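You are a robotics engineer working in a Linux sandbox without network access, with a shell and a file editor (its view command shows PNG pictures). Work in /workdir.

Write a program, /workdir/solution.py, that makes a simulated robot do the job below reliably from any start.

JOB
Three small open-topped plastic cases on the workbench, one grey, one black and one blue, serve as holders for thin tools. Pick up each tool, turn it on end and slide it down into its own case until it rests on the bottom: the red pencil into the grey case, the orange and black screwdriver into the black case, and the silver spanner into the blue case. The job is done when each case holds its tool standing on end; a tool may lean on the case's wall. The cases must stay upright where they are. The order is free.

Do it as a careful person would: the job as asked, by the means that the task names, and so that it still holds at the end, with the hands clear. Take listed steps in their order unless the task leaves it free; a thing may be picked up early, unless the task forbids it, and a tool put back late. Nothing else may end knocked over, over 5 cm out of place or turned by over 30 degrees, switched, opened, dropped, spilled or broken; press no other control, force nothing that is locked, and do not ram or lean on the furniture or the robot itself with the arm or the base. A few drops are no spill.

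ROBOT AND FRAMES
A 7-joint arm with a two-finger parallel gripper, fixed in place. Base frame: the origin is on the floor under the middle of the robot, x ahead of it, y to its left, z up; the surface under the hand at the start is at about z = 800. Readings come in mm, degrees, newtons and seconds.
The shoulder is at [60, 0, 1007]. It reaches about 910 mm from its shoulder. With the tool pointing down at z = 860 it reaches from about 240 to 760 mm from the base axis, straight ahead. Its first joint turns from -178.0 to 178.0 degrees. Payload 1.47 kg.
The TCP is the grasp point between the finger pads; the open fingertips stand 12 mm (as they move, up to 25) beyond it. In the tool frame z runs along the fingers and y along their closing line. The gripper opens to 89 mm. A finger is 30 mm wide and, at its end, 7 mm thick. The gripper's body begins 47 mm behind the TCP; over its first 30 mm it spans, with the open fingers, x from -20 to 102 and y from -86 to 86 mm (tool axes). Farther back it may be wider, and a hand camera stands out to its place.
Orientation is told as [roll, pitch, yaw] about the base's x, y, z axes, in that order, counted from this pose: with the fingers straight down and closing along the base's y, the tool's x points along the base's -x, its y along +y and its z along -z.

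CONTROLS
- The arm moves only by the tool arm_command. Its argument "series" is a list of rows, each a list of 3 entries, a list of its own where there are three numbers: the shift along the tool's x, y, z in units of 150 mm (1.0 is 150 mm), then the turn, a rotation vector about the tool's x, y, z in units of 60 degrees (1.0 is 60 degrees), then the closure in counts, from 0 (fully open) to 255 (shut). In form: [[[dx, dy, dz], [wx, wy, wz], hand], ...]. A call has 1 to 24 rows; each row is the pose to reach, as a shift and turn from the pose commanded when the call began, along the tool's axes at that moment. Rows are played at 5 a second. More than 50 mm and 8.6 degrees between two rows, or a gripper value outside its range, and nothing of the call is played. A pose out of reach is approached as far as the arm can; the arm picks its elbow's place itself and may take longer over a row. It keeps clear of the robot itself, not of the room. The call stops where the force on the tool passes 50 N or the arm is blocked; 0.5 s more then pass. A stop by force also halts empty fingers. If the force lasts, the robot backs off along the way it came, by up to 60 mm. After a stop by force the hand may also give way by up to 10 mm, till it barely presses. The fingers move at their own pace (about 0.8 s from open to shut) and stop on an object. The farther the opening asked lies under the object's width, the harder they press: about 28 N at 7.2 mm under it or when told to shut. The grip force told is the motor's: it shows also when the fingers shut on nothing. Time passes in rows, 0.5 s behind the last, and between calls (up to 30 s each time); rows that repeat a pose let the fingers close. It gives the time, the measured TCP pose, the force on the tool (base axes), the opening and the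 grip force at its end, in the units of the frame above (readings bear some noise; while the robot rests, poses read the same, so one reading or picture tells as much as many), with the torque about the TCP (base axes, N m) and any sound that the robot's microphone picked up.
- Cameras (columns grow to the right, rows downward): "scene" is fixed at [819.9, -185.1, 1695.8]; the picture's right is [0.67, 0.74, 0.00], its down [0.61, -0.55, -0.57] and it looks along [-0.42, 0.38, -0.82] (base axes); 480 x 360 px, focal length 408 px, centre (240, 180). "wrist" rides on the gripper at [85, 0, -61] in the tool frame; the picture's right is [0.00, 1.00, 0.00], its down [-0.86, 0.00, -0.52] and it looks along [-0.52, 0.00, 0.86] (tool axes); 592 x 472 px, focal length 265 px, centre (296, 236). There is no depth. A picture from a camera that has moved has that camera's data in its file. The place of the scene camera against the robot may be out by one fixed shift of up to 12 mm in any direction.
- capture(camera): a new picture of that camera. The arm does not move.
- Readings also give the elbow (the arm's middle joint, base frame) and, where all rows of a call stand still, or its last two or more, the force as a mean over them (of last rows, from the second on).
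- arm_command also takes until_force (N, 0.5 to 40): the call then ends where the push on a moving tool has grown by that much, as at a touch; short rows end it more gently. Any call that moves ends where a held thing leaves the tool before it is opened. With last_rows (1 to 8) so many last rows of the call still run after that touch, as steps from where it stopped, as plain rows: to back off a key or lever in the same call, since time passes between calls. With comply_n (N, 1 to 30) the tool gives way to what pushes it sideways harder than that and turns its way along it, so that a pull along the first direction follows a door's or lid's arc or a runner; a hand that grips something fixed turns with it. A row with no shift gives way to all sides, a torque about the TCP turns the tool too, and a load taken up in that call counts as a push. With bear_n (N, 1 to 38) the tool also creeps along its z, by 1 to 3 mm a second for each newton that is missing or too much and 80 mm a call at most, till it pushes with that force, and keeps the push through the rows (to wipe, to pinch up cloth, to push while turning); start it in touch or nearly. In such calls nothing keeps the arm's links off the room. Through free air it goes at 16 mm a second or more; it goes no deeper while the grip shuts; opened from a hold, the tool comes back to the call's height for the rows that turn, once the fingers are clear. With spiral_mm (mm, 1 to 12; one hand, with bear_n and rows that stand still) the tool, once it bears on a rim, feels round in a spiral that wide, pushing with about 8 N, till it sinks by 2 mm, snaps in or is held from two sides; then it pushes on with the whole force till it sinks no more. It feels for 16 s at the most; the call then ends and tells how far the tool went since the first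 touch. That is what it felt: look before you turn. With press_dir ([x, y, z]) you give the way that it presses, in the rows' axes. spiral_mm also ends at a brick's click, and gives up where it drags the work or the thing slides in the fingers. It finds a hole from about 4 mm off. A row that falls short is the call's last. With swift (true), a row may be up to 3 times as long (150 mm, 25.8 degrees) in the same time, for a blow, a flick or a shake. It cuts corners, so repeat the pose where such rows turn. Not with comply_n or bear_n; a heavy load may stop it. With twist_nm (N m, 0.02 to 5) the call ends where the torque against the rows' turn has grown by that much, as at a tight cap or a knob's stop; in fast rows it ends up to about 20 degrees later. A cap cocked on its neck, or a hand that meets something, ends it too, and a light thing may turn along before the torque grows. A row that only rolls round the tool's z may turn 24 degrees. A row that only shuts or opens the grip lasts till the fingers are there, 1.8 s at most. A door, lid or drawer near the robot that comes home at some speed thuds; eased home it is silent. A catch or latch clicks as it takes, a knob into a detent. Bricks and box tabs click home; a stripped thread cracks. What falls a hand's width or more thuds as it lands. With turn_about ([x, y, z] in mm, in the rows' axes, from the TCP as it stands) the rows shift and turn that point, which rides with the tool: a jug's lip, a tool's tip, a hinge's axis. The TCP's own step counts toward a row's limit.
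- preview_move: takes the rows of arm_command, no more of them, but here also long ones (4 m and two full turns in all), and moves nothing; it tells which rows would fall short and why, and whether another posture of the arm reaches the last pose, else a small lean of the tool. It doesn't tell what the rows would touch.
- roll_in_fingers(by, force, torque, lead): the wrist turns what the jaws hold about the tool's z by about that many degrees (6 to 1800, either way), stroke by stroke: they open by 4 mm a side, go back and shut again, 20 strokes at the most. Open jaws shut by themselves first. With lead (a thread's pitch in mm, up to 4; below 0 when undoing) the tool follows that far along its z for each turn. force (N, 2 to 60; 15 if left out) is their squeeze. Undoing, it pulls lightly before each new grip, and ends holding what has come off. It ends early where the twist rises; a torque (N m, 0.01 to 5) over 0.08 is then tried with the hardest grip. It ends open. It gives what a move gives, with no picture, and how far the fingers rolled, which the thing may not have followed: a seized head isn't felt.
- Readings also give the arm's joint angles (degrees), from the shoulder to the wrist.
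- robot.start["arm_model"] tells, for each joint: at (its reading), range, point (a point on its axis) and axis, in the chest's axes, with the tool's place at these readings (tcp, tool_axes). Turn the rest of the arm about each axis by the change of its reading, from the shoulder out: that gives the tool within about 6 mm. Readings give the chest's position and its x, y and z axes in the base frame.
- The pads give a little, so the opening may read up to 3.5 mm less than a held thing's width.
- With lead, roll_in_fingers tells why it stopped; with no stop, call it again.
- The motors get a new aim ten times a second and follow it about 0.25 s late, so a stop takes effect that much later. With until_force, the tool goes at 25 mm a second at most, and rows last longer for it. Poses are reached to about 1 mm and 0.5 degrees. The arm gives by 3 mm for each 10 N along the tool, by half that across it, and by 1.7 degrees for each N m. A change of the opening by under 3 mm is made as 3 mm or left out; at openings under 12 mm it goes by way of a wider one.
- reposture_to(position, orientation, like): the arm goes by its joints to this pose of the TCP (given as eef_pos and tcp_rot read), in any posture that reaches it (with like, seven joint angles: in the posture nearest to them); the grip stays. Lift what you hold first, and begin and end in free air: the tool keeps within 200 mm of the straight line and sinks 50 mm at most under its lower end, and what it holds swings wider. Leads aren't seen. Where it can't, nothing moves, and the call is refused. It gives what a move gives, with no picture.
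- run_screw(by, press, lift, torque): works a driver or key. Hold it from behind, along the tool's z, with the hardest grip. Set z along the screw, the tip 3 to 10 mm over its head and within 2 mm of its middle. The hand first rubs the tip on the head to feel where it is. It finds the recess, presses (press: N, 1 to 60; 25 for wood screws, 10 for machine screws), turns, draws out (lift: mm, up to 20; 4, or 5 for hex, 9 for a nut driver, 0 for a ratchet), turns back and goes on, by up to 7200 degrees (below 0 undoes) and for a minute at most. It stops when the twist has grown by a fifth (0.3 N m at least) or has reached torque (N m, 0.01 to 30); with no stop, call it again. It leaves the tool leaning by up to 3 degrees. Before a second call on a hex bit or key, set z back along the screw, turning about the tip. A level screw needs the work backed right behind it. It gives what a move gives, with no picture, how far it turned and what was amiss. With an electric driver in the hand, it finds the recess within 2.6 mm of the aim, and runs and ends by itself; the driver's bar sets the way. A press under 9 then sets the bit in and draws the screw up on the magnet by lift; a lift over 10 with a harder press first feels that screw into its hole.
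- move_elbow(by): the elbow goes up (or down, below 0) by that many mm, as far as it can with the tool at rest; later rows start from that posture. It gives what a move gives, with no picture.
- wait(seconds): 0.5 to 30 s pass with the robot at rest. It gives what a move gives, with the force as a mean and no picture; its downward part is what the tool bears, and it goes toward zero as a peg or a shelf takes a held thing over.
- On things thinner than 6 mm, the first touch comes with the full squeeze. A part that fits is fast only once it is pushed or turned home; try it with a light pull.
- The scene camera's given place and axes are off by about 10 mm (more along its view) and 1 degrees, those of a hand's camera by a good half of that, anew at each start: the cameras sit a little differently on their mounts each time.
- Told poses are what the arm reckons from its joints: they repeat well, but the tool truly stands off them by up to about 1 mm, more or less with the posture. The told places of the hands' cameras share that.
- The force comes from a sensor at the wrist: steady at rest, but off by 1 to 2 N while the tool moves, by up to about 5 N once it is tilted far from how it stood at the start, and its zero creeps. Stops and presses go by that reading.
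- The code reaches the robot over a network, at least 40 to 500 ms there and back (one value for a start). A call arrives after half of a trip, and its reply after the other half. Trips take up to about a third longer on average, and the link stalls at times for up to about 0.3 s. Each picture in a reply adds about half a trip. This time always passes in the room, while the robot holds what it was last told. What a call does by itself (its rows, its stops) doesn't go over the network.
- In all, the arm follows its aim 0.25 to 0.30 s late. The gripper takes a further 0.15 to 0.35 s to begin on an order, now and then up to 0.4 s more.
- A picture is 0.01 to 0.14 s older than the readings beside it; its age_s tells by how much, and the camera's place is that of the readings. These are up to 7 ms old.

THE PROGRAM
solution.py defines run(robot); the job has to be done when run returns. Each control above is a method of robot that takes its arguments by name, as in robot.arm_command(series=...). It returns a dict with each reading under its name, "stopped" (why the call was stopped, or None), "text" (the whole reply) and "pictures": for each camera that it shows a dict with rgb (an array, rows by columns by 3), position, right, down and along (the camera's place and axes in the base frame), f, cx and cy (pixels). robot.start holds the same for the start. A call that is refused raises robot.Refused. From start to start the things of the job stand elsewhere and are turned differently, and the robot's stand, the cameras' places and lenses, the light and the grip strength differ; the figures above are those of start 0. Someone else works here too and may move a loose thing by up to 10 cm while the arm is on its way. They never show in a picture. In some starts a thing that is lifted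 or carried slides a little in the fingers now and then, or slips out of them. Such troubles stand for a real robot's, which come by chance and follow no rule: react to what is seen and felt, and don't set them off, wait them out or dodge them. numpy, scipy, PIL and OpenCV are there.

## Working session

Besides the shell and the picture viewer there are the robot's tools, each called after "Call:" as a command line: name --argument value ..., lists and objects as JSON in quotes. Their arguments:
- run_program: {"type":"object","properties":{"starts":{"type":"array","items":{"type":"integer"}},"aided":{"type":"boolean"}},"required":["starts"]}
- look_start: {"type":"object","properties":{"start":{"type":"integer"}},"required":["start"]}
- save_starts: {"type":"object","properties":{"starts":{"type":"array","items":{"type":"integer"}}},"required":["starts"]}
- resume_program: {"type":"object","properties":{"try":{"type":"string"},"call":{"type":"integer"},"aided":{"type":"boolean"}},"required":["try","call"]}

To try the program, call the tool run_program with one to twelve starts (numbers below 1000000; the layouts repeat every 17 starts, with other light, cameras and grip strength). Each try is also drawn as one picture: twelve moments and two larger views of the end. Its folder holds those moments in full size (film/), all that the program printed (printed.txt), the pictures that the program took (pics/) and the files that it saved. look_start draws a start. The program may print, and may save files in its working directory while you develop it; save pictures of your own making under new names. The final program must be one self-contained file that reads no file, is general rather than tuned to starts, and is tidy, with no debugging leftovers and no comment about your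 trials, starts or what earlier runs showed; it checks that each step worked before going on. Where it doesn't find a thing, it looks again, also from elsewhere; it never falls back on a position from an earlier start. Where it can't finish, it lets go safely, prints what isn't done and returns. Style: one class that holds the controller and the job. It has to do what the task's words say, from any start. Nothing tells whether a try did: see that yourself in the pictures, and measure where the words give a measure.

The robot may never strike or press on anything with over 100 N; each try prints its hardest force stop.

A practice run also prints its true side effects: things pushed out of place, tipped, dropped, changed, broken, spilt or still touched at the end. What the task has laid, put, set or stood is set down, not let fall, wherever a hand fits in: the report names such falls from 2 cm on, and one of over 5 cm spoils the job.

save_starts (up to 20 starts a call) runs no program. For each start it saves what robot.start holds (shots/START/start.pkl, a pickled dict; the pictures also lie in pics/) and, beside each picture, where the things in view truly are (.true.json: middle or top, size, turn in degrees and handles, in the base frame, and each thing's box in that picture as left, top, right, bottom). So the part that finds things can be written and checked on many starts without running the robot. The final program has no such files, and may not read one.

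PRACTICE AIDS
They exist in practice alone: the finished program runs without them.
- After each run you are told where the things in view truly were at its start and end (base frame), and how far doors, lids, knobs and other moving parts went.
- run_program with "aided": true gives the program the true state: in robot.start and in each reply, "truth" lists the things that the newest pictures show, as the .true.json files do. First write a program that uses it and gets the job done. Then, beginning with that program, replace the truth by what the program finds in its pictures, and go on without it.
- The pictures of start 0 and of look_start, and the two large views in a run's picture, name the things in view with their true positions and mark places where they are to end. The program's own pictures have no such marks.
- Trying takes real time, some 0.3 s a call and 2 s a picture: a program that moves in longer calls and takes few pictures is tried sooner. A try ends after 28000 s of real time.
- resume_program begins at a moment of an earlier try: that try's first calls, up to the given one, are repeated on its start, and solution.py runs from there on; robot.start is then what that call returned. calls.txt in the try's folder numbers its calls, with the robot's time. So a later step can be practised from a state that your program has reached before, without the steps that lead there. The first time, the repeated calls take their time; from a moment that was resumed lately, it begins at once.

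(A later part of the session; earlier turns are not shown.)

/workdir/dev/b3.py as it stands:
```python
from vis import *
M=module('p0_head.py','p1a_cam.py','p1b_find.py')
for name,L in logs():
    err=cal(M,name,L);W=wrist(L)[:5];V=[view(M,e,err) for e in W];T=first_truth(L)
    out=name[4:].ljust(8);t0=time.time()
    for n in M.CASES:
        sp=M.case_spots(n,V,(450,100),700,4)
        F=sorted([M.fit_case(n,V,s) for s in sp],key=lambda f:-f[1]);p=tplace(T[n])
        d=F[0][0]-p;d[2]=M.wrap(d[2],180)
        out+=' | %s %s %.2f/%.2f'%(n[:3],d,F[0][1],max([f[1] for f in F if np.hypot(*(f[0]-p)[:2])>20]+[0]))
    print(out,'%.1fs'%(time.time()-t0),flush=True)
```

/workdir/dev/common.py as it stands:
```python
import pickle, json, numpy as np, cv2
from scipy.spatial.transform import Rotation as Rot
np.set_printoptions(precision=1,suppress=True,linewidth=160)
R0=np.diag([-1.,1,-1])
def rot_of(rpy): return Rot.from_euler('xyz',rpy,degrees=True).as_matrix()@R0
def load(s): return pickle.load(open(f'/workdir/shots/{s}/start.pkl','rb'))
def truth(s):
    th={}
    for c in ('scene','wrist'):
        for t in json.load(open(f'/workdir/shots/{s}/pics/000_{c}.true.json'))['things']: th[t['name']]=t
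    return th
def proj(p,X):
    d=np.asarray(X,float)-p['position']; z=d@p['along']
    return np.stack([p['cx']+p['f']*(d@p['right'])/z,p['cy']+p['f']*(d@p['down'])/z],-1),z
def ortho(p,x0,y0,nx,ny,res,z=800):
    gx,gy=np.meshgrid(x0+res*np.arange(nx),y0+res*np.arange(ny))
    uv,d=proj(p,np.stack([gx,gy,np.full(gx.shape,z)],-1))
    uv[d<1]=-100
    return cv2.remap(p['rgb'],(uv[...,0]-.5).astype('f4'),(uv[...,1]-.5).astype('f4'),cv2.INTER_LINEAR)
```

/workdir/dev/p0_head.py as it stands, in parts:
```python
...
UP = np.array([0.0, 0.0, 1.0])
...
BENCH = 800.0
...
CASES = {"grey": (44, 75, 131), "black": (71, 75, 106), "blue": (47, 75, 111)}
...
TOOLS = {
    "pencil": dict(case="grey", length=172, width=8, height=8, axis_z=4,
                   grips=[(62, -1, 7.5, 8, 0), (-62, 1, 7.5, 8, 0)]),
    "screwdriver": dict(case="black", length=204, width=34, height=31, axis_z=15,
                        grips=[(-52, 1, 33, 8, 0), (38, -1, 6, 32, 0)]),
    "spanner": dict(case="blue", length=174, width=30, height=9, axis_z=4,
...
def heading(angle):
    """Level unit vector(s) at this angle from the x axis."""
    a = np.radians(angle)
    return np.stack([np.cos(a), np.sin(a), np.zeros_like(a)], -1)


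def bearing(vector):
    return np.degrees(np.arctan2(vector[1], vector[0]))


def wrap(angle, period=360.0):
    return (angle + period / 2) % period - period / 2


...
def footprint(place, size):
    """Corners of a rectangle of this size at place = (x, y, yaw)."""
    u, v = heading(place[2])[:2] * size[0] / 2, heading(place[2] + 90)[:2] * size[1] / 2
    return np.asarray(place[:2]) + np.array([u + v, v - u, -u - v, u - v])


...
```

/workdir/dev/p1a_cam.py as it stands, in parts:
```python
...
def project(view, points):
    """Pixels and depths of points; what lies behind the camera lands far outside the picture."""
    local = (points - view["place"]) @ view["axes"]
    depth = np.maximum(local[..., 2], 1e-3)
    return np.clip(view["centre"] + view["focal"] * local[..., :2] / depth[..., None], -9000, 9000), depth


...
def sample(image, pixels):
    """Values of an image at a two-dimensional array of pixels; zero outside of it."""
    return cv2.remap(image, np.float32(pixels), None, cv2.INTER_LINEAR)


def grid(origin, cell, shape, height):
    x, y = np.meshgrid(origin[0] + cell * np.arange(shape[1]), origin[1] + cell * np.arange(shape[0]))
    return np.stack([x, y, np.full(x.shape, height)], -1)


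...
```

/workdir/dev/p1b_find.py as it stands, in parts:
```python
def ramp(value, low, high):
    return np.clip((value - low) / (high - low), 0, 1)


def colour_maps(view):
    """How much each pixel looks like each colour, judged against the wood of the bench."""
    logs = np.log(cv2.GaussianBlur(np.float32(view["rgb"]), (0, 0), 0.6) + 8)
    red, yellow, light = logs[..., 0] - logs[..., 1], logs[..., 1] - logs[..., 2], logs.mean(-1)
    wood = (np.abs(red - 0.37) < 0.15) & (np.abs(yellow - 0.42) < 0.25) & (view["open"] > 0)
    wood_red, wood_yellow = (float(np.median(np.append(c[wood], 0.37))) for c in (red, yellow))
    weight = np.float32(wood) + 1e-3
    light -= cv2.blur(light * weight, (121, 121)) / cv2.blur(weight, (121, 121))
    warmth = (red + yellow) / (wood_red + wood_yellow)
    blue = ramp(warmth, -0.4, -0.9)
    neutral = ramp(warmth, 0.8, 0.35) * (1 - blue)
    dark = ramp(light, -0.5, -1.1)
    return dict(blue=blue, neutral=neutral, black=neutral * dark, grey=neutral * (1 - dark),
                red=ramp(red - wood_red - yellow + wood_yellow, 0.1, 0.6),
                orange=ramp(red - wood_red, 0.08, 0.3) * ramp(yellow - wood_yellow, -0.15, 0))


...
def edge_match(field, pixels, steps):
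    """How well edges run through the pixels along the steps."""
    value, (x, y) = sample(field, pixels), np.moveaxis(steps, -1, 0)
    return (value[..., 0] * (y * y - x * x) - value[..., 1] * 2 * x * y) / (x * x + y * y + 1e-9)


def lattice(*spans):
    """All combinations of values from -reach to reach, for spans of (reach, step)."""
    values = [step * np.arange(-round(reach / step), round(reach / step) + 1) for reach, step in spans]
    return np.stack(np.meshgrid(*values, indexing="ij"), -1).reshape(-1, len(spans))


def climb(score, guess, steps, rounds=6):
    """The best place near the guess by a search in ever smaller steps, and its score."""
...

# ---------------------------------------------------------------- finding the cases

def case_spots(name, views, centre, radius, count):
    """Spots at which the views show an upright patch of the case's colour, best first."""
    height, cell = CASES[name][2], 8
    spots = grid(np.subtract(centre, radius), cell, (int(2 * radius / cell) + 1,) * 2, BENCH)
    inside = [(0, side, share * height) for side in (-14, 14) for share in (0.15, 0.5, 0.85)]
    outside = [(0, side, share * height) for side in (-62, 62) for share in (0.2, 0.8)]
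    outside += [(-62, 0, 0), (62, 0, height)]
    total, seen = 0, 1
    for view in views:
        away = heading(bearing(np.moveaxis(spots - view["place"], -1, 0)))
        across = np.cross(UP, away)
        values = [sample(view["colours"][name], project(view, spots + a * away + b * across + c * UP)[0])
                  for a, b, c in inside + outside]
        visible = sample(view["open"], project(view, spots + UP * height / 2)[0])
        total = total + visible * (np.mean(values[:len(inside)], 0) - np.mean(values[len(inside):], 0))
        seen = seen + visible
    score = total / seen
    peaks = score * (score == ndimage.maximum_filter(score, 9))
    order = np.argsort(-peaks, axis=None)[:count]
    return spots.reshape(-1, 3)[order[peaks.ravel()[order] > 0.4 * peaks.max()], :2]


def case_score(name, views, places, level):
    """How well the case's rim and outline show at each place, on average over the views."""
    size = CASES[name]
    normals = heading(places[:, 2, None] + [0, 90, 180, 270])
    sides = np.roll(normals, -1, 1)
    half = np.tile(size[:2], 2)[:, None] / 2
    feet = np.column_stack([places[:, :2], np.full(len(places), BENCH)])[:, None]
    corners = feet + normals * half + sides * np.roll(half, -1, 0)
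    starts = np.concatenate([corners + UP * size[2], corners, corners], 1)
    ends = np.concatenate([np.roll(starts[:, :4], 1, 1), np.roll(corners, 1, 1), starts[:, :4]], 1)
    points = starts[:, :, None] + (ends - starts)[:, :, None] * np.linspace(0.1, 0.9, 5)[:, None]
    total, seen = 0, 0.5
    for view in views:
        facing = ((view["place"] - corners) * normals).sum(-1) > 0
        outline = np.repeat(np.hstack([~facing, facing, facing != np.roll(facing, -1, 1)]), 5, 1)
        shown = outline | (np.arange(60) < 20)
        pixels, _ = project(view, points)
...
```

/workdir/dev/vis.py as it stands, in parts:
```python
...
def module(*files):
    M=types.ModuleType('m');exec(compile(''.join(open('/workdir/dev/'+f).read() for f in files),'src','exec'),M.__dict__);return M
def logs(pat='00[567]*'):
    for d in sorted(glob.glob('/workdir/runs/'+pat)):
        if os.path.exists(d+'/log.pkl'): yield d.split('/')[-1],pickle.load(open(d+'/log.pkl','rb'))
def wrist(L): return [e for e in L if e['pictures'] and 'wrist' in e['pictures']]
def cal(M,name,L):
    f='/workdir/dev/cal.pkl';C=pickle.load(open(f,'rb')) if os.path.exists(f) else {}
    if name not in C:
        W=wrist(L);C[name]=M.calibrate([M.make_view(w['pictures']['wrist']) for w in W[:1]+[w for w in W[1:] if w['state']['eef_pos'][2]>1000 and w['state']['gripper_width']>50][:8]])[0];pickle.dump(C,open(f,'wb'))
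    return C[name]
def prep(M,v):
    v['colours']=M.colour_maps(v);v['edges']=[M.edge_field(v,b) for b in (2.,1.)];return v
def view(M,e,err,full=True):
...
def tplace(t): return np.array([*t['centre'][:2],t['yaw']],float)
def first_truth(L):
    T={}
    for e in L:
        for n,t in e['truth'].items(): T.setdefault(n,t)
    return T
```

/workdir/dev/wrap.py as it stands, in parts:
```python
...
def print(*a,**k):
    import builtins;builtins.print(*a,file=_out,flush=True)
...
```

View /workdir/view/t.png

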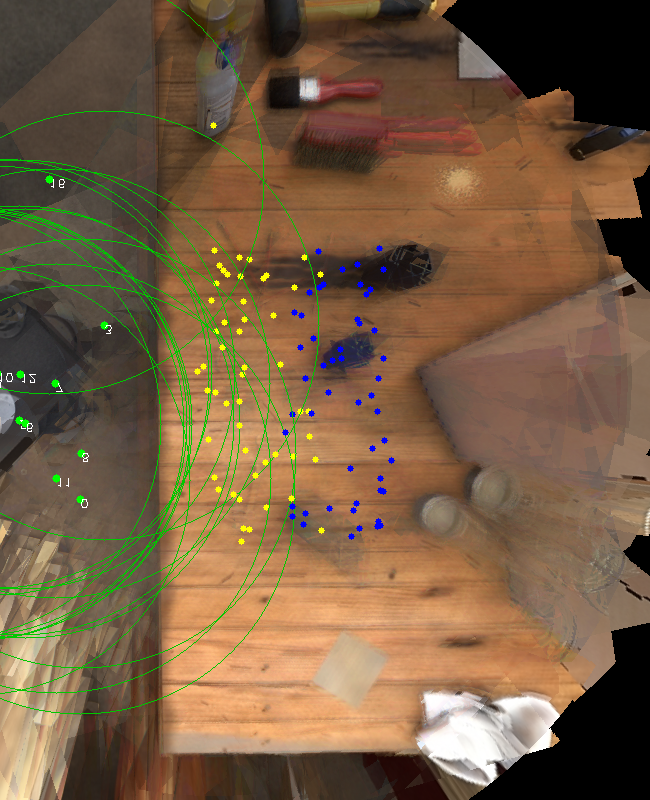

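```bash
cd /workdir/dev; grep -h MOVED ../runs/00[567]*/dev.txt | awk '{print $2}' | sort | uniq -c; grep -h MOVED ../runs/00[567]*/dev.txt | grep -E "grey|black|blue" | cut -c1-90 | head -20
python - <<'E'
s=open('p1b_find.py').read()
a=s.index('# ---------------------------------------------------------------- finding the cases')
s=s[:a]+'''# ---------------------------------------------------------------- finding the cases

def case_spots(name, views, centre, radius, count):
    """Spots at which the views show an upright patch of the case's colour, best first."""
    height, cell = CASES[name][2], 8
    spots = grid(np.subtract(centre, radius), cell, (int(2 * radius / cell) + 1,) * 2, BENCH)
    inside = [(a, b, height) for a in (-14, 14) for b in (-14, 14)] + [(0, 0, height * 0.7), (0, 0, height * 0.4)]
    outside = [(a, b, height) for a, b in ((0, -58), (0, 58), (41, -41), (41, 41), (58, 0))] + [(-58, 0, 0)]
    total, seen = 0, 1
    for view in views:
        away = heading(bearing(np.moveaxis(spots - view["place"], -1, 0)))
        across = np.cross(UP, away)
        values = [sample(view["colours"][name], project(view, spots + a * away + b * across + c * UP)[0])
                  for a, b, c in inside + outside]
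        visible = sample(view["open"], project(view, spots + UP * height)[0])
        total = total + visible * (np.mean(values[:len(inside)], 0) - np.mean(values[len(inside):], 0))
        seen = seen + visible
    score = total / seen
    peaks = score * (score == ndimage.maximum_filter(score, 7))
    order = np.argsort(-peaks, axis=None)[:count]
    return spots.reshape(-1, 3)[order[peaks.ravel()[order] > 0.4 * peaks.max()], :2]


def rim_points(name, places, inset):
    """Points along the four sides of a case's rim, this far in from its outside, for each place."""
    a, b, height = np.multiply(CASES[name], [0.5, 0.5, 1]) - [inset, inset, 0]
    run, flat = np.linspace(-0.8, 0.8, 5), np.ones(5)
    x, y = a * np.r_[flat, -run, -flat, run], b * np.r_[run, flat, -run, -flat]
    middles = np.column_stack([places[:, :2], np.full(len(places), BENCH + height)])[:, None]
    return middles + x[:, None] * heading(places[:, 2:]) + y[:, None] * heading(places[:, 2:] + 90)


def case_score(name, views, places, level):
    """How well a light rim round an inside of the case's colour shows at each place."""
    rings = np.concatenate([rim_points(name, places, inset) for inset in (1.5, 7, -4)], 1)
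    total, seen = 0, 0.3
    for view in views:
        rim, inside, outside = np.split(project(view, rings)[0], 3, 1)
        steps = np.gradient(rim.reshape(-1, 4, 5, 2), axis=2).reshape(rim.shape)
        light, colour = view["light"], view["colours"][name]
        ridge = np.tanh(4 * (sample(light, rim) - sample(light, inside)))
        contrast = sample(colour, inside) - 0.5 * sample(colour, outside)
        edges = edge_match(view["edges"][level], rim, steps)
        visible = sample(view["open"], inside) * sample(view["open"], outside)
        total = total + ((0.4 * ridge + 0.5 * contrast + 0.2 * edges) * visible).mean(1)
        seen = seen + visible.mean()
    return total / seen


def fit_case(name, views, spot):
    """Best place of a case near a spot, and its score."""
    places = [*spot, 0] + lattice((15, 3), (15, 3), (90, 7.5))
    scores = case_score(name, views, places, 0)
    fits = [climb(lambda p: case_score(name, views, p, 0), places[i], (2, 2, 4), 7)
            for i in np.argsort(-scores)[:4]]
    return max(fits, key=lambda fit: fit[1])


def find_case(name, views, centre, radius):
    """Best place of a case within the radius of a centre, and its score."""
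    fits = [fit_case(name, views, spot) for spot in case_spots(name, views, centre, radius, 4)]
    return max(fits, key=lambda fit: fit[1], default=(None, 0))
'''
open('p1b_find.py','w').write(s)
s=open('vis.py').read()
s=s.replace("v['colours']=","v['light']=np.log(np.float32(v['rgb']).mean(-1)+12);v['colours']=")
open('vis.py','w').write(s)
E
python b3.py
```

```text
      1 black
      6 blue
      5 screwdriver
      1 spanner
   MOVED blue [680. 381. -45.] [680. 384. -47.] 183.9 [583.5 390.5 959.9] 122
   MOVED blue [592. 183.  97.] [594. 176.  92.] 99.5 [587.8 161.5 926.4] 70
   MOVED blue [594. 176.  92.] [591. 173.  87.] 101.7 [587.9 161.4 926.8] 72
   MOVED blue [591. 173.  87.] [595. 163.  77.] 104.7 [573.5  87.8 956.9] 74
   MOVED black [692. -35. -42.] [704. -31. -37.] 204.4 [ 543.5  -80.  1043.2] 139
   MOVED blue [670. 301. -71.] [666. 302. -78.] 66.2 [646.6 301.8 928.6] 45
   MOVED blue [666. 302. -78.] [650. 289. -80.] 69.2 [581.1 305.7 974.9] 47
start0   | gre [ 1.6 -0.9  0.1] 0.85/0.32 | bla [-0.3  0.  -0.5] 0.83/0.35 | blu [-0.3  1.5 -0.5] 1.02/0.00 2.0s
start2   | gre [-0.7  1.9  0.5] 0.85/0.32 | bla [0.9 1.2 0.4] 0.90/0.23 | blu [-0.4 -0.3  0.3] 1.04/0.00 1.7s
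start1   | gre [ 2.3 -0.1  0.3] 0.82/0.32 | bla [-0.5 -0.1 -1.3] 0.88/0.28 | blu [ 1.6 -0.2 -1.9] 0.93/0.00 1.9s
start10  | gre [ 1.   0.5 -0.1] 0.86/0.38 | bla [-1.  -0.4  1.6] 0.87/0.39 | blu [-1.2  1.6 -0.2] 0.92/0.00 1.8s
start13  | gre [-0.3  0.8  0.3] 0.85/0.36 | bla [ 1.   1.6 -0.4] 0.90/0.00 | blu [ 0.3  0.6 -0.2] 1.04/0.00 1.4s
start14  | gre [-0.9 -0.1  0.6] 0.81/0.31 | bla [-2.3 -0.9 -0.6] 0.70/0.27 | blu [-0.6  1.6  0.2] 0.88/0.00 2.4s
start3   | gre [ 1.2 -2.3 -0.4] 0.90/0.37 | bla [ 2.1 -2.2 -0.3] 1.04/0.00 | blu [ 2.  -2.  -0.3] 1.06/0.00 1.4s
start4   | gre [-2.4  3.7  0.4] 0.73/0.35 | bla [-1.7  0.3  0.8] 0.76/0.24 | blu [-3.5  2.7  0.3] 0.87/0.00 1.6s
start5   | gre [ 1.9 -0.1  0.8] 0.79/0.39 | bla [ 0.6  1.1 -0.2] 0.87/0.21 | blu [ 1.4  0.5 -0.1] 0.98/0.00 1.4s
start7   | gre [-0.2 -1.2  1. ] 0.84/0.36 | bla [ 0.6  0.8 -0.3] 0.87/0.27 | blu [ 0.3  2.3 -0.2] 0.99/0.00 1.8s
start11  | gre [ 2.6 -0.6  0.8] 0.82/0.39 | bla [-0.1 -2.3  0.5] 0.91/0.24 | blu [ 0.5 -0.5  0. ] 0.99/0.00 1.4s
start12  | gre [ 2.5 -1.5 -0.6] 0.87/0.35 | bla [ 0.8 -1.4 -0.1] 1.03/0.00 | blu [ 1.2 -0.5 -0.3] 1.00/0.00 0.9s
start15  | gre [ 2.9 -1.8  1.4] 0.85/0.32 | bla [  3.2 -72.    3.7] 0.30/0.30 | blu [ 2.6  0.3 -0.7] 0.96/0.00 1.2s
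start16  | gre [-0.2 -2.  -0.9] 0.80/0.41 | bla [ 4.5  0.9 -0.5] 0.95/0.30 | blu [ 1.3 -0.8 -0.1] 1.01/0.00 1.3s
start19  | gre [ 0.8  0.2 -0.1] 0.81/0.35 | bla [ 0.1 -0.5  0. ] 0.96/0.15 | blu [-0.6  1.1  0. ] 0.94/0.00 1.0s
start24  | gre [2.1 0.1 0.3] 0.86/0.48 | bla [2.5 0.3 0.4] 0.85/0.33 | blu [ 1.2  1.5 -0.5] 0.95/0.00 1.3s
start34  | gre [ 2.5 -0.5 -0.2] 0.79/0.51 | bla [-1.3  2.5  0. ] 0.96/0.33 | blu [ 0.8  3.8 -0.3] 0.91/0.00 1.3s
start41  | gre [-5.5  5.   1.3] 0.79/0.49 | bla [-8.6 -1.   3.6] 0.86/0.00 | blu [ -9.6 -11.1   0.5] 0.80/0.00 1.0s
start58  | gre [-0.9 -1.   1. ] 0.84/0.32 | bla [-0.2  2.  -0.9] 0.81/0.51 | blu [ 0.2  1.7 -0.7] 0.94/0.69 1.4s
start6   | gre [ 3.9  2.8 -1. ] 0.83/0.46 | bla [ 0.8  2.8 -0.6] 0.93/0.34 | blu [ 3.   3.8 -0.6] 1.01/0.00 1.5s
start8   | gre [-21.6  -2.3 -87.8] 0.51/0.51 | bla [0.  1.6 1.5] 0.95/0.26 | blu [-0.2  1.5 -0.1] 1.02/0.00 1.2s
start9   | gre [ 0.6  1.4 -0.4] 0.88/0.25 | bla [-0.7  2.  -2.2] 0.94/0.00 | blu [-0.6  0.5 -0.9] 0.96/0.00 0.9s
```

```bash
cd /workdir/dev; cat > p1c_tools.py <<'E'


# ---------------------------------------------------------------- finding the tools

PATTERNS = {
    "pencil": dict(red=[(-86, -76, 3.5, 3.5, 0.4), (-62, 73, 3.8, 3.8, 1)], neutral=[(-76, -62, 3.5, 3.5, 0.5)]),
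    "screwdriver": dict(orange=[(-104, -88, 10, 16, 0.7), (-25, 0, 12, 13, 0.7)],
                        neutral=[(-88, -48, 16, 16, 1), (-48, -25, 16, 12, 1), (0, 101, 3, 3, 0.9)]),
    "spanner": dict(neutral=[(-88, -82, 4, 10, 1), (-82, -72, 10.5, 10.5, 1), (-72, -66, 10, 6.5, 1),
                             (-66, 20, 5.5, 6, 1), (20, 60, 6, 7.5, 1), (60, 70, 7.5, 14.5, 1),
                             (70, 84, 14.5, 12, 1), (-83, -71, 6, 6, 0.3), (69, 87, 6.5, 6.5, 0.1)], orange=[], red=[]),
}


def tool_pattern(name, cell):
    """The tool's colours as seen from above, with a margin of bench round it."""
    tool, fine = TOOLS[name], cell / 3
    half = np.ceil(np.array([tool["width"] / 2 + 10, tool["length"] / 2 + 12]) / cell).astype(int)
    side, along = np.meshgrid(*(fine * np.arange(-3 * h - 1, 3 * h + 2) for h in half), indexing="ij")
    layers = np.zeros((*side.shape, len(PATTERNS[name])), np.float32)
    for layer, bands in enumerate(PATTERNS[name].values()):
        for start, end, first, last, value in bands:
            layers[(along >= start) & (along <= end)
                   & (np.abs(side) <= np.interp(along, (start, end), (first, last))), layer] = value
    layers = cv2.GaussianBlur(layers, (0, 0), 2.0)[1::3, 1::3]
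    return layers - layers.mean((0, 1))


def laid_out(views, colours, points):
    """Colour maps of several views on a level grid of points; nearer and steeper views count more."""
    total, weights = 0, 1e-9
    for view in views:
        pixels, _ = project(view, points)
        offset = view["place"] - points
        weight = sample(view["bench"], pixels) * (offset[..., 2] * 300 / (offset ** 2).sum(-1)) ** 2
        total = total + np.dstack([sample(view["colours"][c], pixels) for c in colours]) * weight[..., None]
        weights = weights + weight[..., None]
    return np.float32(total / weights)


def match_tool(name, views, centre, radius, cell, yaws):
    """Place within the radius of a centre at which the tool's pattern fits best, and how well."""
    pattern = tool_pattern(name, cell)
    window, count = pattern.shape[:2], int(radius / cell)
    half = count + window[1] // 2 + window[0] // 2
    points = grid(np.subtract(centre, half * cell), cell, (2 * half + 1,) * 2, BENCH + TOOLS[name]["axis_z"])
    image = laid_out(views, PATTERNS[name], points)
    offsets = cell * np.arange(-count, count + 1)
    near = np.hypot(offsets, offsets[:, None]) <= radius
    rows, columns = (2 * count + side for side in window)
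    best = (None, -1)
    for yaw in yaws:
        axes = heading(np.array([yaw, yaw + 90.0]))[:, :2].T
        mapping = np.column_stack([axes, half - axes @ [columns // 2, rows // 2]])
        turned = cv2.warpAffine(image, mapping, (columns, rows), flags=cv2.INTER_LINEAR | cv2.WARP_INVERSE_MAP)
        spread = cv2.blur(turned ** 2, window[::-1]) - cv2.blur(turned, window[::-1]) ** 2
        spread = spread[window[0] // 2:-(window[0] // 2), window[1] // 2:-(window[1] // 2)].sum(-1)
        wanted = (pattern ** 2).sum(-1).mean()
        scores = cv2.matchTemplate(turned, pattern, cv2.TM_CCORR) * near
        scores /= np.prod(window) * np.sqrt(wanted * (spread + 0.08 * wanted))
        row, column = np.unravel_index(np.argmax(scores), scores.shape)
        if scores[row, column] > best[1]:
            best = (np.array([*(centre + axes @ offsets[[column, row]]), yaw]), scores[row, column])
    return best


def find_tool(name, views, centre, radius):
    """Best place of a tool on the bench within the radius of a centre, and its score."""
    rough, _ = match_tool(name, views, np.asarray(centre), radius, 3, np.arange(0, 360, 5))
    ends = [match_tool(name, views, rough[:2], 18, 1, rough[2] + flip + np.arange(-4, 4.1, 0.8))
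            for flip in (0, 180)]
    return max(ends, key=lambda fit: fit[1])


def hide_cases(view, cases):
    """Mark the pixels in which the bench is hidden by the hand or by a case."""
    view["bench"] = view["open"].copy()
    for name, place in cases.items():
        corners = [(*corner, BENCH + z) for corner in footprint(place, np.add(CASES[name][:2], 4))
                   for z in (0, CASES[name][2])]
        pixels, depths = project(view, np.array(corners))
        if depths.min() > 10:
            cv2.fillConvexPoly(view["bench"], cv2.convexHull(np.int32(np.round(pixels))), 0)
E
cat > b6.py <<'E'
from vis import *
M=module('p0_head.py','p1a_cam.py','p1b_find.py','p1c_tools.py')
for name,L in logs():
    err=cal(M,name,L);W=wrist(L)[:5];V=[view(M,e,err) for e in W];T=first_truth(L)
    for v in V: M.hide_cases(v,{n:tplace(T[n]) for n in M.CASES})
    out=name[4:].ljust(8);t0=time.time()
    for n in M.TOOLS:
        p=tplace(T[n]);c=np.array([60,0])+M.heading(M.bearing(p[:2]-[60,0]))[:2]*500
        f=M.find_tool(n,V,c,600);d=f[0]-p;d[2]=M.wrap(d[2])
        V2=[]
        for v in V:
            v=dict(v);v['colours']={k:x.copy() for k,x in v['colours'].items()}
            px=M.project(v,np.column_stack([M.footprint(p,(220,45)),[808]*4]))[0]
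            for x in v['colours'].values(): cv2.fillConvexPoly(x,np.int32(px),0)
            V2.append(v)
        g=M.find_tool(n,V2,c,600)
        out+=' | %s %s %.2f/%.2f'%(n[:3],d,f[1],g[1])
    print(out,'%.1fs'%(time.time()-t0),flush=True)
E
python b6.py
```

```text
start0   | pen [-0.4 -0.   0.6] 0.59/0.38 | scr [-1.9  1.2 -1.2] 0.87/0.58 | spa [-0.1 -0.2  0.4] 0.87/0.53 18.6s
start2   | pen [-1.2  0.3 -0.8] 0.88/0.42 | scr [-0.3 -0.4 -0.4] 0.87/0.55 | spa [-0.   0.2  0.4] 0.88/0.51 15.0s
start1   | pen [-0.4  0.5  0.8] 0.92/0.09 | scr [ 0.1  0.4 -0.6] 0.86/0.55 | spa [0.5 0.6 0.4] 0.88/0.62 14.0s
start10  | pen [ 0.1 -0.8  0. ] 0.89/0.11 | scr [-0.5  1.6 -1.2] 0.88/0.55 | spa [ 0.1 -0.5 -0.8] 0.87/0.49 13.9s
start13  | pen [-2.5  0.8 -0.8] 0.91/0.42 | scr [-0.4  0.3  0. ] 0.86/0.53 | spa [-1.2  1.5 -1.4] 0.89/0.57 15.0s
start14  | pen [-1.6  0.6  0.4] 0.79/0.08 | scr [-2.2  0.5 -0.4] 0.87/0.55 | spa [0.2 1.2 0. ] 0.81/0.56 18.0s
start3   | pen [ 1.9 -0.4 -0.4] 0.69/0.41 | scr [ 1.8 -0.2 -0.4] 0.83/0.63 | spa [ 1.2 -0.8  1.2] 0.88/0.49 19.5s
start4   | pen [-2.6 -0.1 -0.4] 0.85/0.41 | scr [-1.8  1.3  0.8] 0.88/0.51 | spa [-1.7  3.3  0. ] 0.87/0.60 18.6s
start5   | pen [-0.8 -0.5 -0.4] 0.91/0.49 | scr [ 0.4  0.4 -0.6] 0.87/0.54 | spa [0.3 0.9 0.8] 0.90/0.63 19.6s
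start7   | pen [-1.5  0.7  0.8] 0.87/0.61 | scr [-1.2  1.2 -1.2] 0.87/0.57 | spa [-0.1  1.2  0.4] 0.86/0.54 18.2s
start11  | pen [ 0.5  1.1 -0.2] 0.71/0.44 | scr [-0.2  0.  -2.2] 0.83/0.55 | spa [-0.4 -0.3 -1. ] 0.80/0.54 19.1s
start12  | pen [ 0.7 -1.5  0. ] 0.72/0.44 | scr [ 2.  -3.3 -2.4] 0.78/0.53 | spa [ 1.5  0.  -0.4] 0.88/0.52 17.9s
start15  | pen [ 0.6 -1.  -0.4] 0.89/0.09 | scr [ 3.6  0.4 -0.4] 0.84/0.55 | spa [ 1.3 -0.5  0.4] 0.86/0.53 18.5s
start16  | pen [ 1.2  3.6 -0.6] 0.89/0.57 | scr [112.3   6.6 176. ] 0.71/0.55 | spa [-3.4  3.1 -1.4] 0.80/0.50 14.9s
start19  | pen [-1.4  0.1 -0.8] 0.85/0.55 | scr [1.4 2.1 0.4] 0.84/0.54 | spa [0.8 0.7 0.4] 0.86/0.51 12.8s
start24  | pen [ 1.4 -0.1  0.8] 0.75/0.45 | scr [ 0.8  3.2 -2. ] 0.87/0.57 | spa [1.9 0.5 0.6] 0.87/0.54 16.3s
start34  | pen [ 0.1  1.9 -0.2] 0.63/0.44 | scr [-2.   2.6 -2.8] 0.85/0.54 | spa [1.3 0.5 0.4] 0.85/0.48 16.4s
start41  | pen [ -0.8 -12.    1.6] 0.59/0.53 | scr [-3.1 -3.8 -2.8] 0.78/0.62 | spa [4.1 2.6 1.4] 0.81/0.56 15.8s
start58  | pen [-0.8 -0.6  0. ] 0.73/0.43 | scr [-1.2  1.2 -2. ] 0.85/0.58 | spa [0.6 1.9 0.4] 0.85/0.56 19.6s
start6   | pen [0.9 3.5 0.6] 0.92/0.45 | scr [2.  1.2 1. ] 0.85/0.55 | spa [3.2 2.1 0.4] 0.86/0.52 18.2s
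start8   | pen [-1.8  2.5 -0.6] 0.92/0.44 | scr [0.3 2.7 0. ] 0.86/0.55 | spa [-0.3  1.6 -0.6] 0.80/0.52 19.5s
start9   | pen [-0.3  1.   0.6] 0.85/0.67 | scr [ 1.4  3.3 -0.8] 0.84/0.53 | spa [-1.6  2.8 -0.8] 0.86/0.51 19.4s
```

```bash
cd /workdir/dev; python - <<'E'
s=open('p1b_find.py').read()
s=s.replace("grey=neutral * (1 - dark),\n","grey=neutral * (1 - dark),\n                shiny=neutral * ramp(light, -0.3, 0.2),\n")
open('p1b_find.py','w').write(s)
s=open('p1c_tools.py').read()
s=s.replace("neutral=[(-76, -62, 3.5, 3.5, 0.5)]","shiny=[(-76, -62, 3, 3, 0.8)]")
open('p1c_tools.py','w').write(s)
E
cat > b7.py <<'E'
from vis import *
M=module('p0_head.py','p1a_cam.py','p1b_find.py','p1c_tools.py')
R={}
for name,L in logs():
    err=cal(M,name,L);W=wrist(L);T=first_truth(L)
    for i,e in enumerate(W):
        st=e['state']
        if e['held'] or abs(st['eef_pos'][2]-895)>4 or st['gripper_width']<50 or abs(st['tcp_rot'][0])>3 or abs(st['tcp_rot'][1])>3: continue
        n=min((k for k in e['truth'] if k in M.TOOLS),key=lambda k:np.linalg.norm(np.array(e['truth'][k]['centre'])-st['eef_pos']))
        for tag,x in (('close',W[i-1]),('hover',e)):
            if n not in x['truth']: continue
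            v=view(M,x,err);M.hide_cases(v,{c:tplace(T[c]) for c in M.CASES});p=tplace(x['truth'][n])
            if tag=='close':
                f=M.find_tool(n,[v],p[:2]+[10,7],140)
                g=M.match_tool(n,[v],f[0][:2],18,1,f[0][2]+180+np.arange(-4,4.1,.8))
            else:
                f=M.match_tool(n,[v],p[:2]+[2,3],25,1,p[2]+np.arange(-8,8.1,1));g=(0,0)
            d=f[0]-p;d=np.array([d[:2]@M.heading(p[2])[:2],d[:2]@M.heading(p[2]+90)[:2],M.wrap(d[2])])
            R.setdefault((n,tag),[]).append((name,*d,f[1],f[1]-g[1]))
for k,r in sorted(R.items()):
    a=np.array([x[1:] for x in r]);np.set_printoptions(precision=2)
    print(k,len(a),'\n min',a.min(0),'\n med',np.median(a,0),'\n max',a.max(0))
    for x in r:
        if abs(x[1])>6 or abs(x[2])>3 or abs(x[3])>2.5 or x[4]<.7: print('     ',x[0],np.array(x[1:]))
E
python b7.py
```

```text
('pencil', 'close') 22 
 min [-3.   -1.36 -0.8   0.71  0.05] 
 med [-0.85  0.19  0.    0.92  0.08] 
 max [7.14 3.65 0.8  0.95 0.09]
      007_start41 [7.14 3.65 0.8  0.9  0.09]
('pencil', 'hover') 22 
 min [-5.37 -1.49 -1.    0.28  0.28] 
 med [-2.4   0.3   0.    0.91  0.91] 
 max [6.65 7.72 1.   0.93 0.93]
      006_start1 [-2.98  1.    1.    0.68  0.68]
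      006_start14 [3.06 0.61 1.   0.28 0.28]
      007_start41 [6.65 7.72 1.   0.9  0.9 ]
('screwdriver', 'close') 31 
 min [-115.49 -114.48   -3.6     0.42    0.35] 
 med [-2.06 -0.22 -0.8   0.86  0.71] 
 max [113.17   4.9  177.6    0.89   0.76]
      005_start2 [113.17 -26.54 112.8    0.44   0.44]
      005_start2 [ -63.63 -114.48   32.      0.42    0.35]
      005_start2 [-5.    2.81  3.2   0.8   0.62]
      006_start3 [-2.7  -1.27 -3.6   0.71  0.64]
      007_start16 [-115.49    4.9   177.6     0.72    0.72]
      007_start34 [-4.12 -1.45 -2.6   0.89  0.73]
      007_start41 [ 7.82 -5.28 -0.4   0.83  0.66]
('screwdriver', 'hover') 31 
 min [-14.2   -3.82  -5.     0.56   0.56] 
 med [-9.79 -0.12 -1.    0.73  0.73] 
 max [11.    8.1   5.    0.79  0.79]
      005_start0 [11.   -1.2   1.    0.56  0.56]
      005_start0 [6.92 0.6  0.   0.78 0.78]
      005_start2 [-11.6   -0.21   0.     0.72   0.72]
      005_start2 [-10.57  -0.52   0.     0.73   0.73]
      005_start2 [-10.57  -0.52   0.     0.72   0.72]
      005_start2 [-9.79  1.82  5.    0.71  0.71]
      005_start2 [-11.81   2.79   4.     0.69   0.69]
      006_start1 [-11.99   0.19  -1.     0.76   0.76]
      006_start10 [ 6.78 -0.51 -1.    0.77  0.77]
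      006_start13 [ 4.23 -3.82 -5.    0.74  0.74]
      006_start13 [7.04 1.45 0.   0.78 0.78]
      006_start14 [-14.2   -0.35  -1.     0.74   0.74]
      006_start3 [-12.47   1.98   0.     0.66   0.66]
      006_start3 [-9.35 -0.12 -3.    0.59  0.59]
      006_start4 [ 7.55 -1.67 -1.    0.79  0.79]
      006_start5 [ 7.37 -0.6  -1.    0.73  0.73]
      006_start7 [-12.93  -0.9    0.     0.73   0.73]
      007_start11 [-11.1    0.03  -1.     0.73   0.73]
      007_start12 [ 8.47 -0.57 -1.    0.74  0.74]
      007_start15 [ 4.75  0.38 -1.    0.66  0.66]
      007_start16 [-9.18 -0.57 -2.    0.7   0.7 ]
      007_start19 [-11.58   0.93  -1.     0.73   0.73]
      007_start24 [-12.94   1.28  -1.     0.71   0.71]
      007_start34 [-12.32   0.81  -1.     0.73   0.73]
      007_start34 [ 7.11 -1.74 -2.    0.79  0.79]
      007_start41 [1.07 8.1  0.   0.76 0.76]
      007_start58 [-11.96   0.26  -1.     0.71   0.71]
      007_start6 [-12.44  -0.65   0.     0.73   0.73]
      007_start8 [-10.54   1.01   0.     0.74   0.74]
('spanner', 'close') 26 
 min [-2.41 -2.9  -0.8   0.61  0.07] 
 med [-0.33 -0.    0.3   0.86  0.09] 
 max [2.18 6.   1.4  0.91 0.15]
      006_start7 [2.01 0.91 1.   0.61 0.15]
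      007_start41 [1.68 6.   1.4  0.84 0.1 ]
('spanner', 'hover') 26 
 min [-4.82 -2.05 -1.    0.79  0.79] 
 med [-0.04 -0.19  0.    0.85  0.85] 
 max [3.37 6.87 1.   0.9  0.9 ]
      007_start41 [2.39 6.87 1.   0.8  0.8 ]
```

```bash
cd /workdir/dev; cat > b8.py <<'E'
from vis import *
M=module('p0_head.py','p1a_cam.py','p1b_find.py','p1c_tools.py')
T=[]
for pat,n0,tag0 in (('005_start2','screwdriver','close'),('007_start16','screwdriver','close'),('006_start14','pencil','hover'),('006_start7','spanner','close'),('006_start3','screwdriver','close')):
  for name,L in logs(pat):
    err=cal(M,name,L);W=wrist(L)
    for i,e in enumerate(W):
        st=e['state']
        if e['held'] or abs(st['eef_pos'][2]-895)>4 or st['gripper_width']<50 or abs(st['tcp_rot'][0])>3 or abs(st['tcp_rot'][1])>3: continue
        n=min((k for k in e['truth'] if k in M.TOOLS),key=lambda k:np.linalg.norm(np.array(e['truth'][k]['centre'])-st['eef_pos']))
        if n!=n0: continue
        x=W[i-1] if tag0=='close' else e
        v=view(M,x,err);c=v['colours']
        im=np.hstack([v['rgb']*np.where(v['open'],1,.5)[...,None]+np.where(v['open'],0,1)[...,None]*[0,40,0],np.dstack([c['red'],c['orange'],c['neutral']])*255]).astype('u1')
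        T.append(cv2.resize(im,None,fx=.75,fy=.75,interpolation=cv2.INTER_AREA))
        if pat!='005_start2':break
T=T[:8]
while len(T)%2:T.append(T[0]*0)
cv2.imwrite('/workdir/view/t.png',np.vstack([np.hstack(T[i:i+2]) for i in range(0,len(T),2)])[...,::-1])
E
python b8.py
```

```text
(no output)
```

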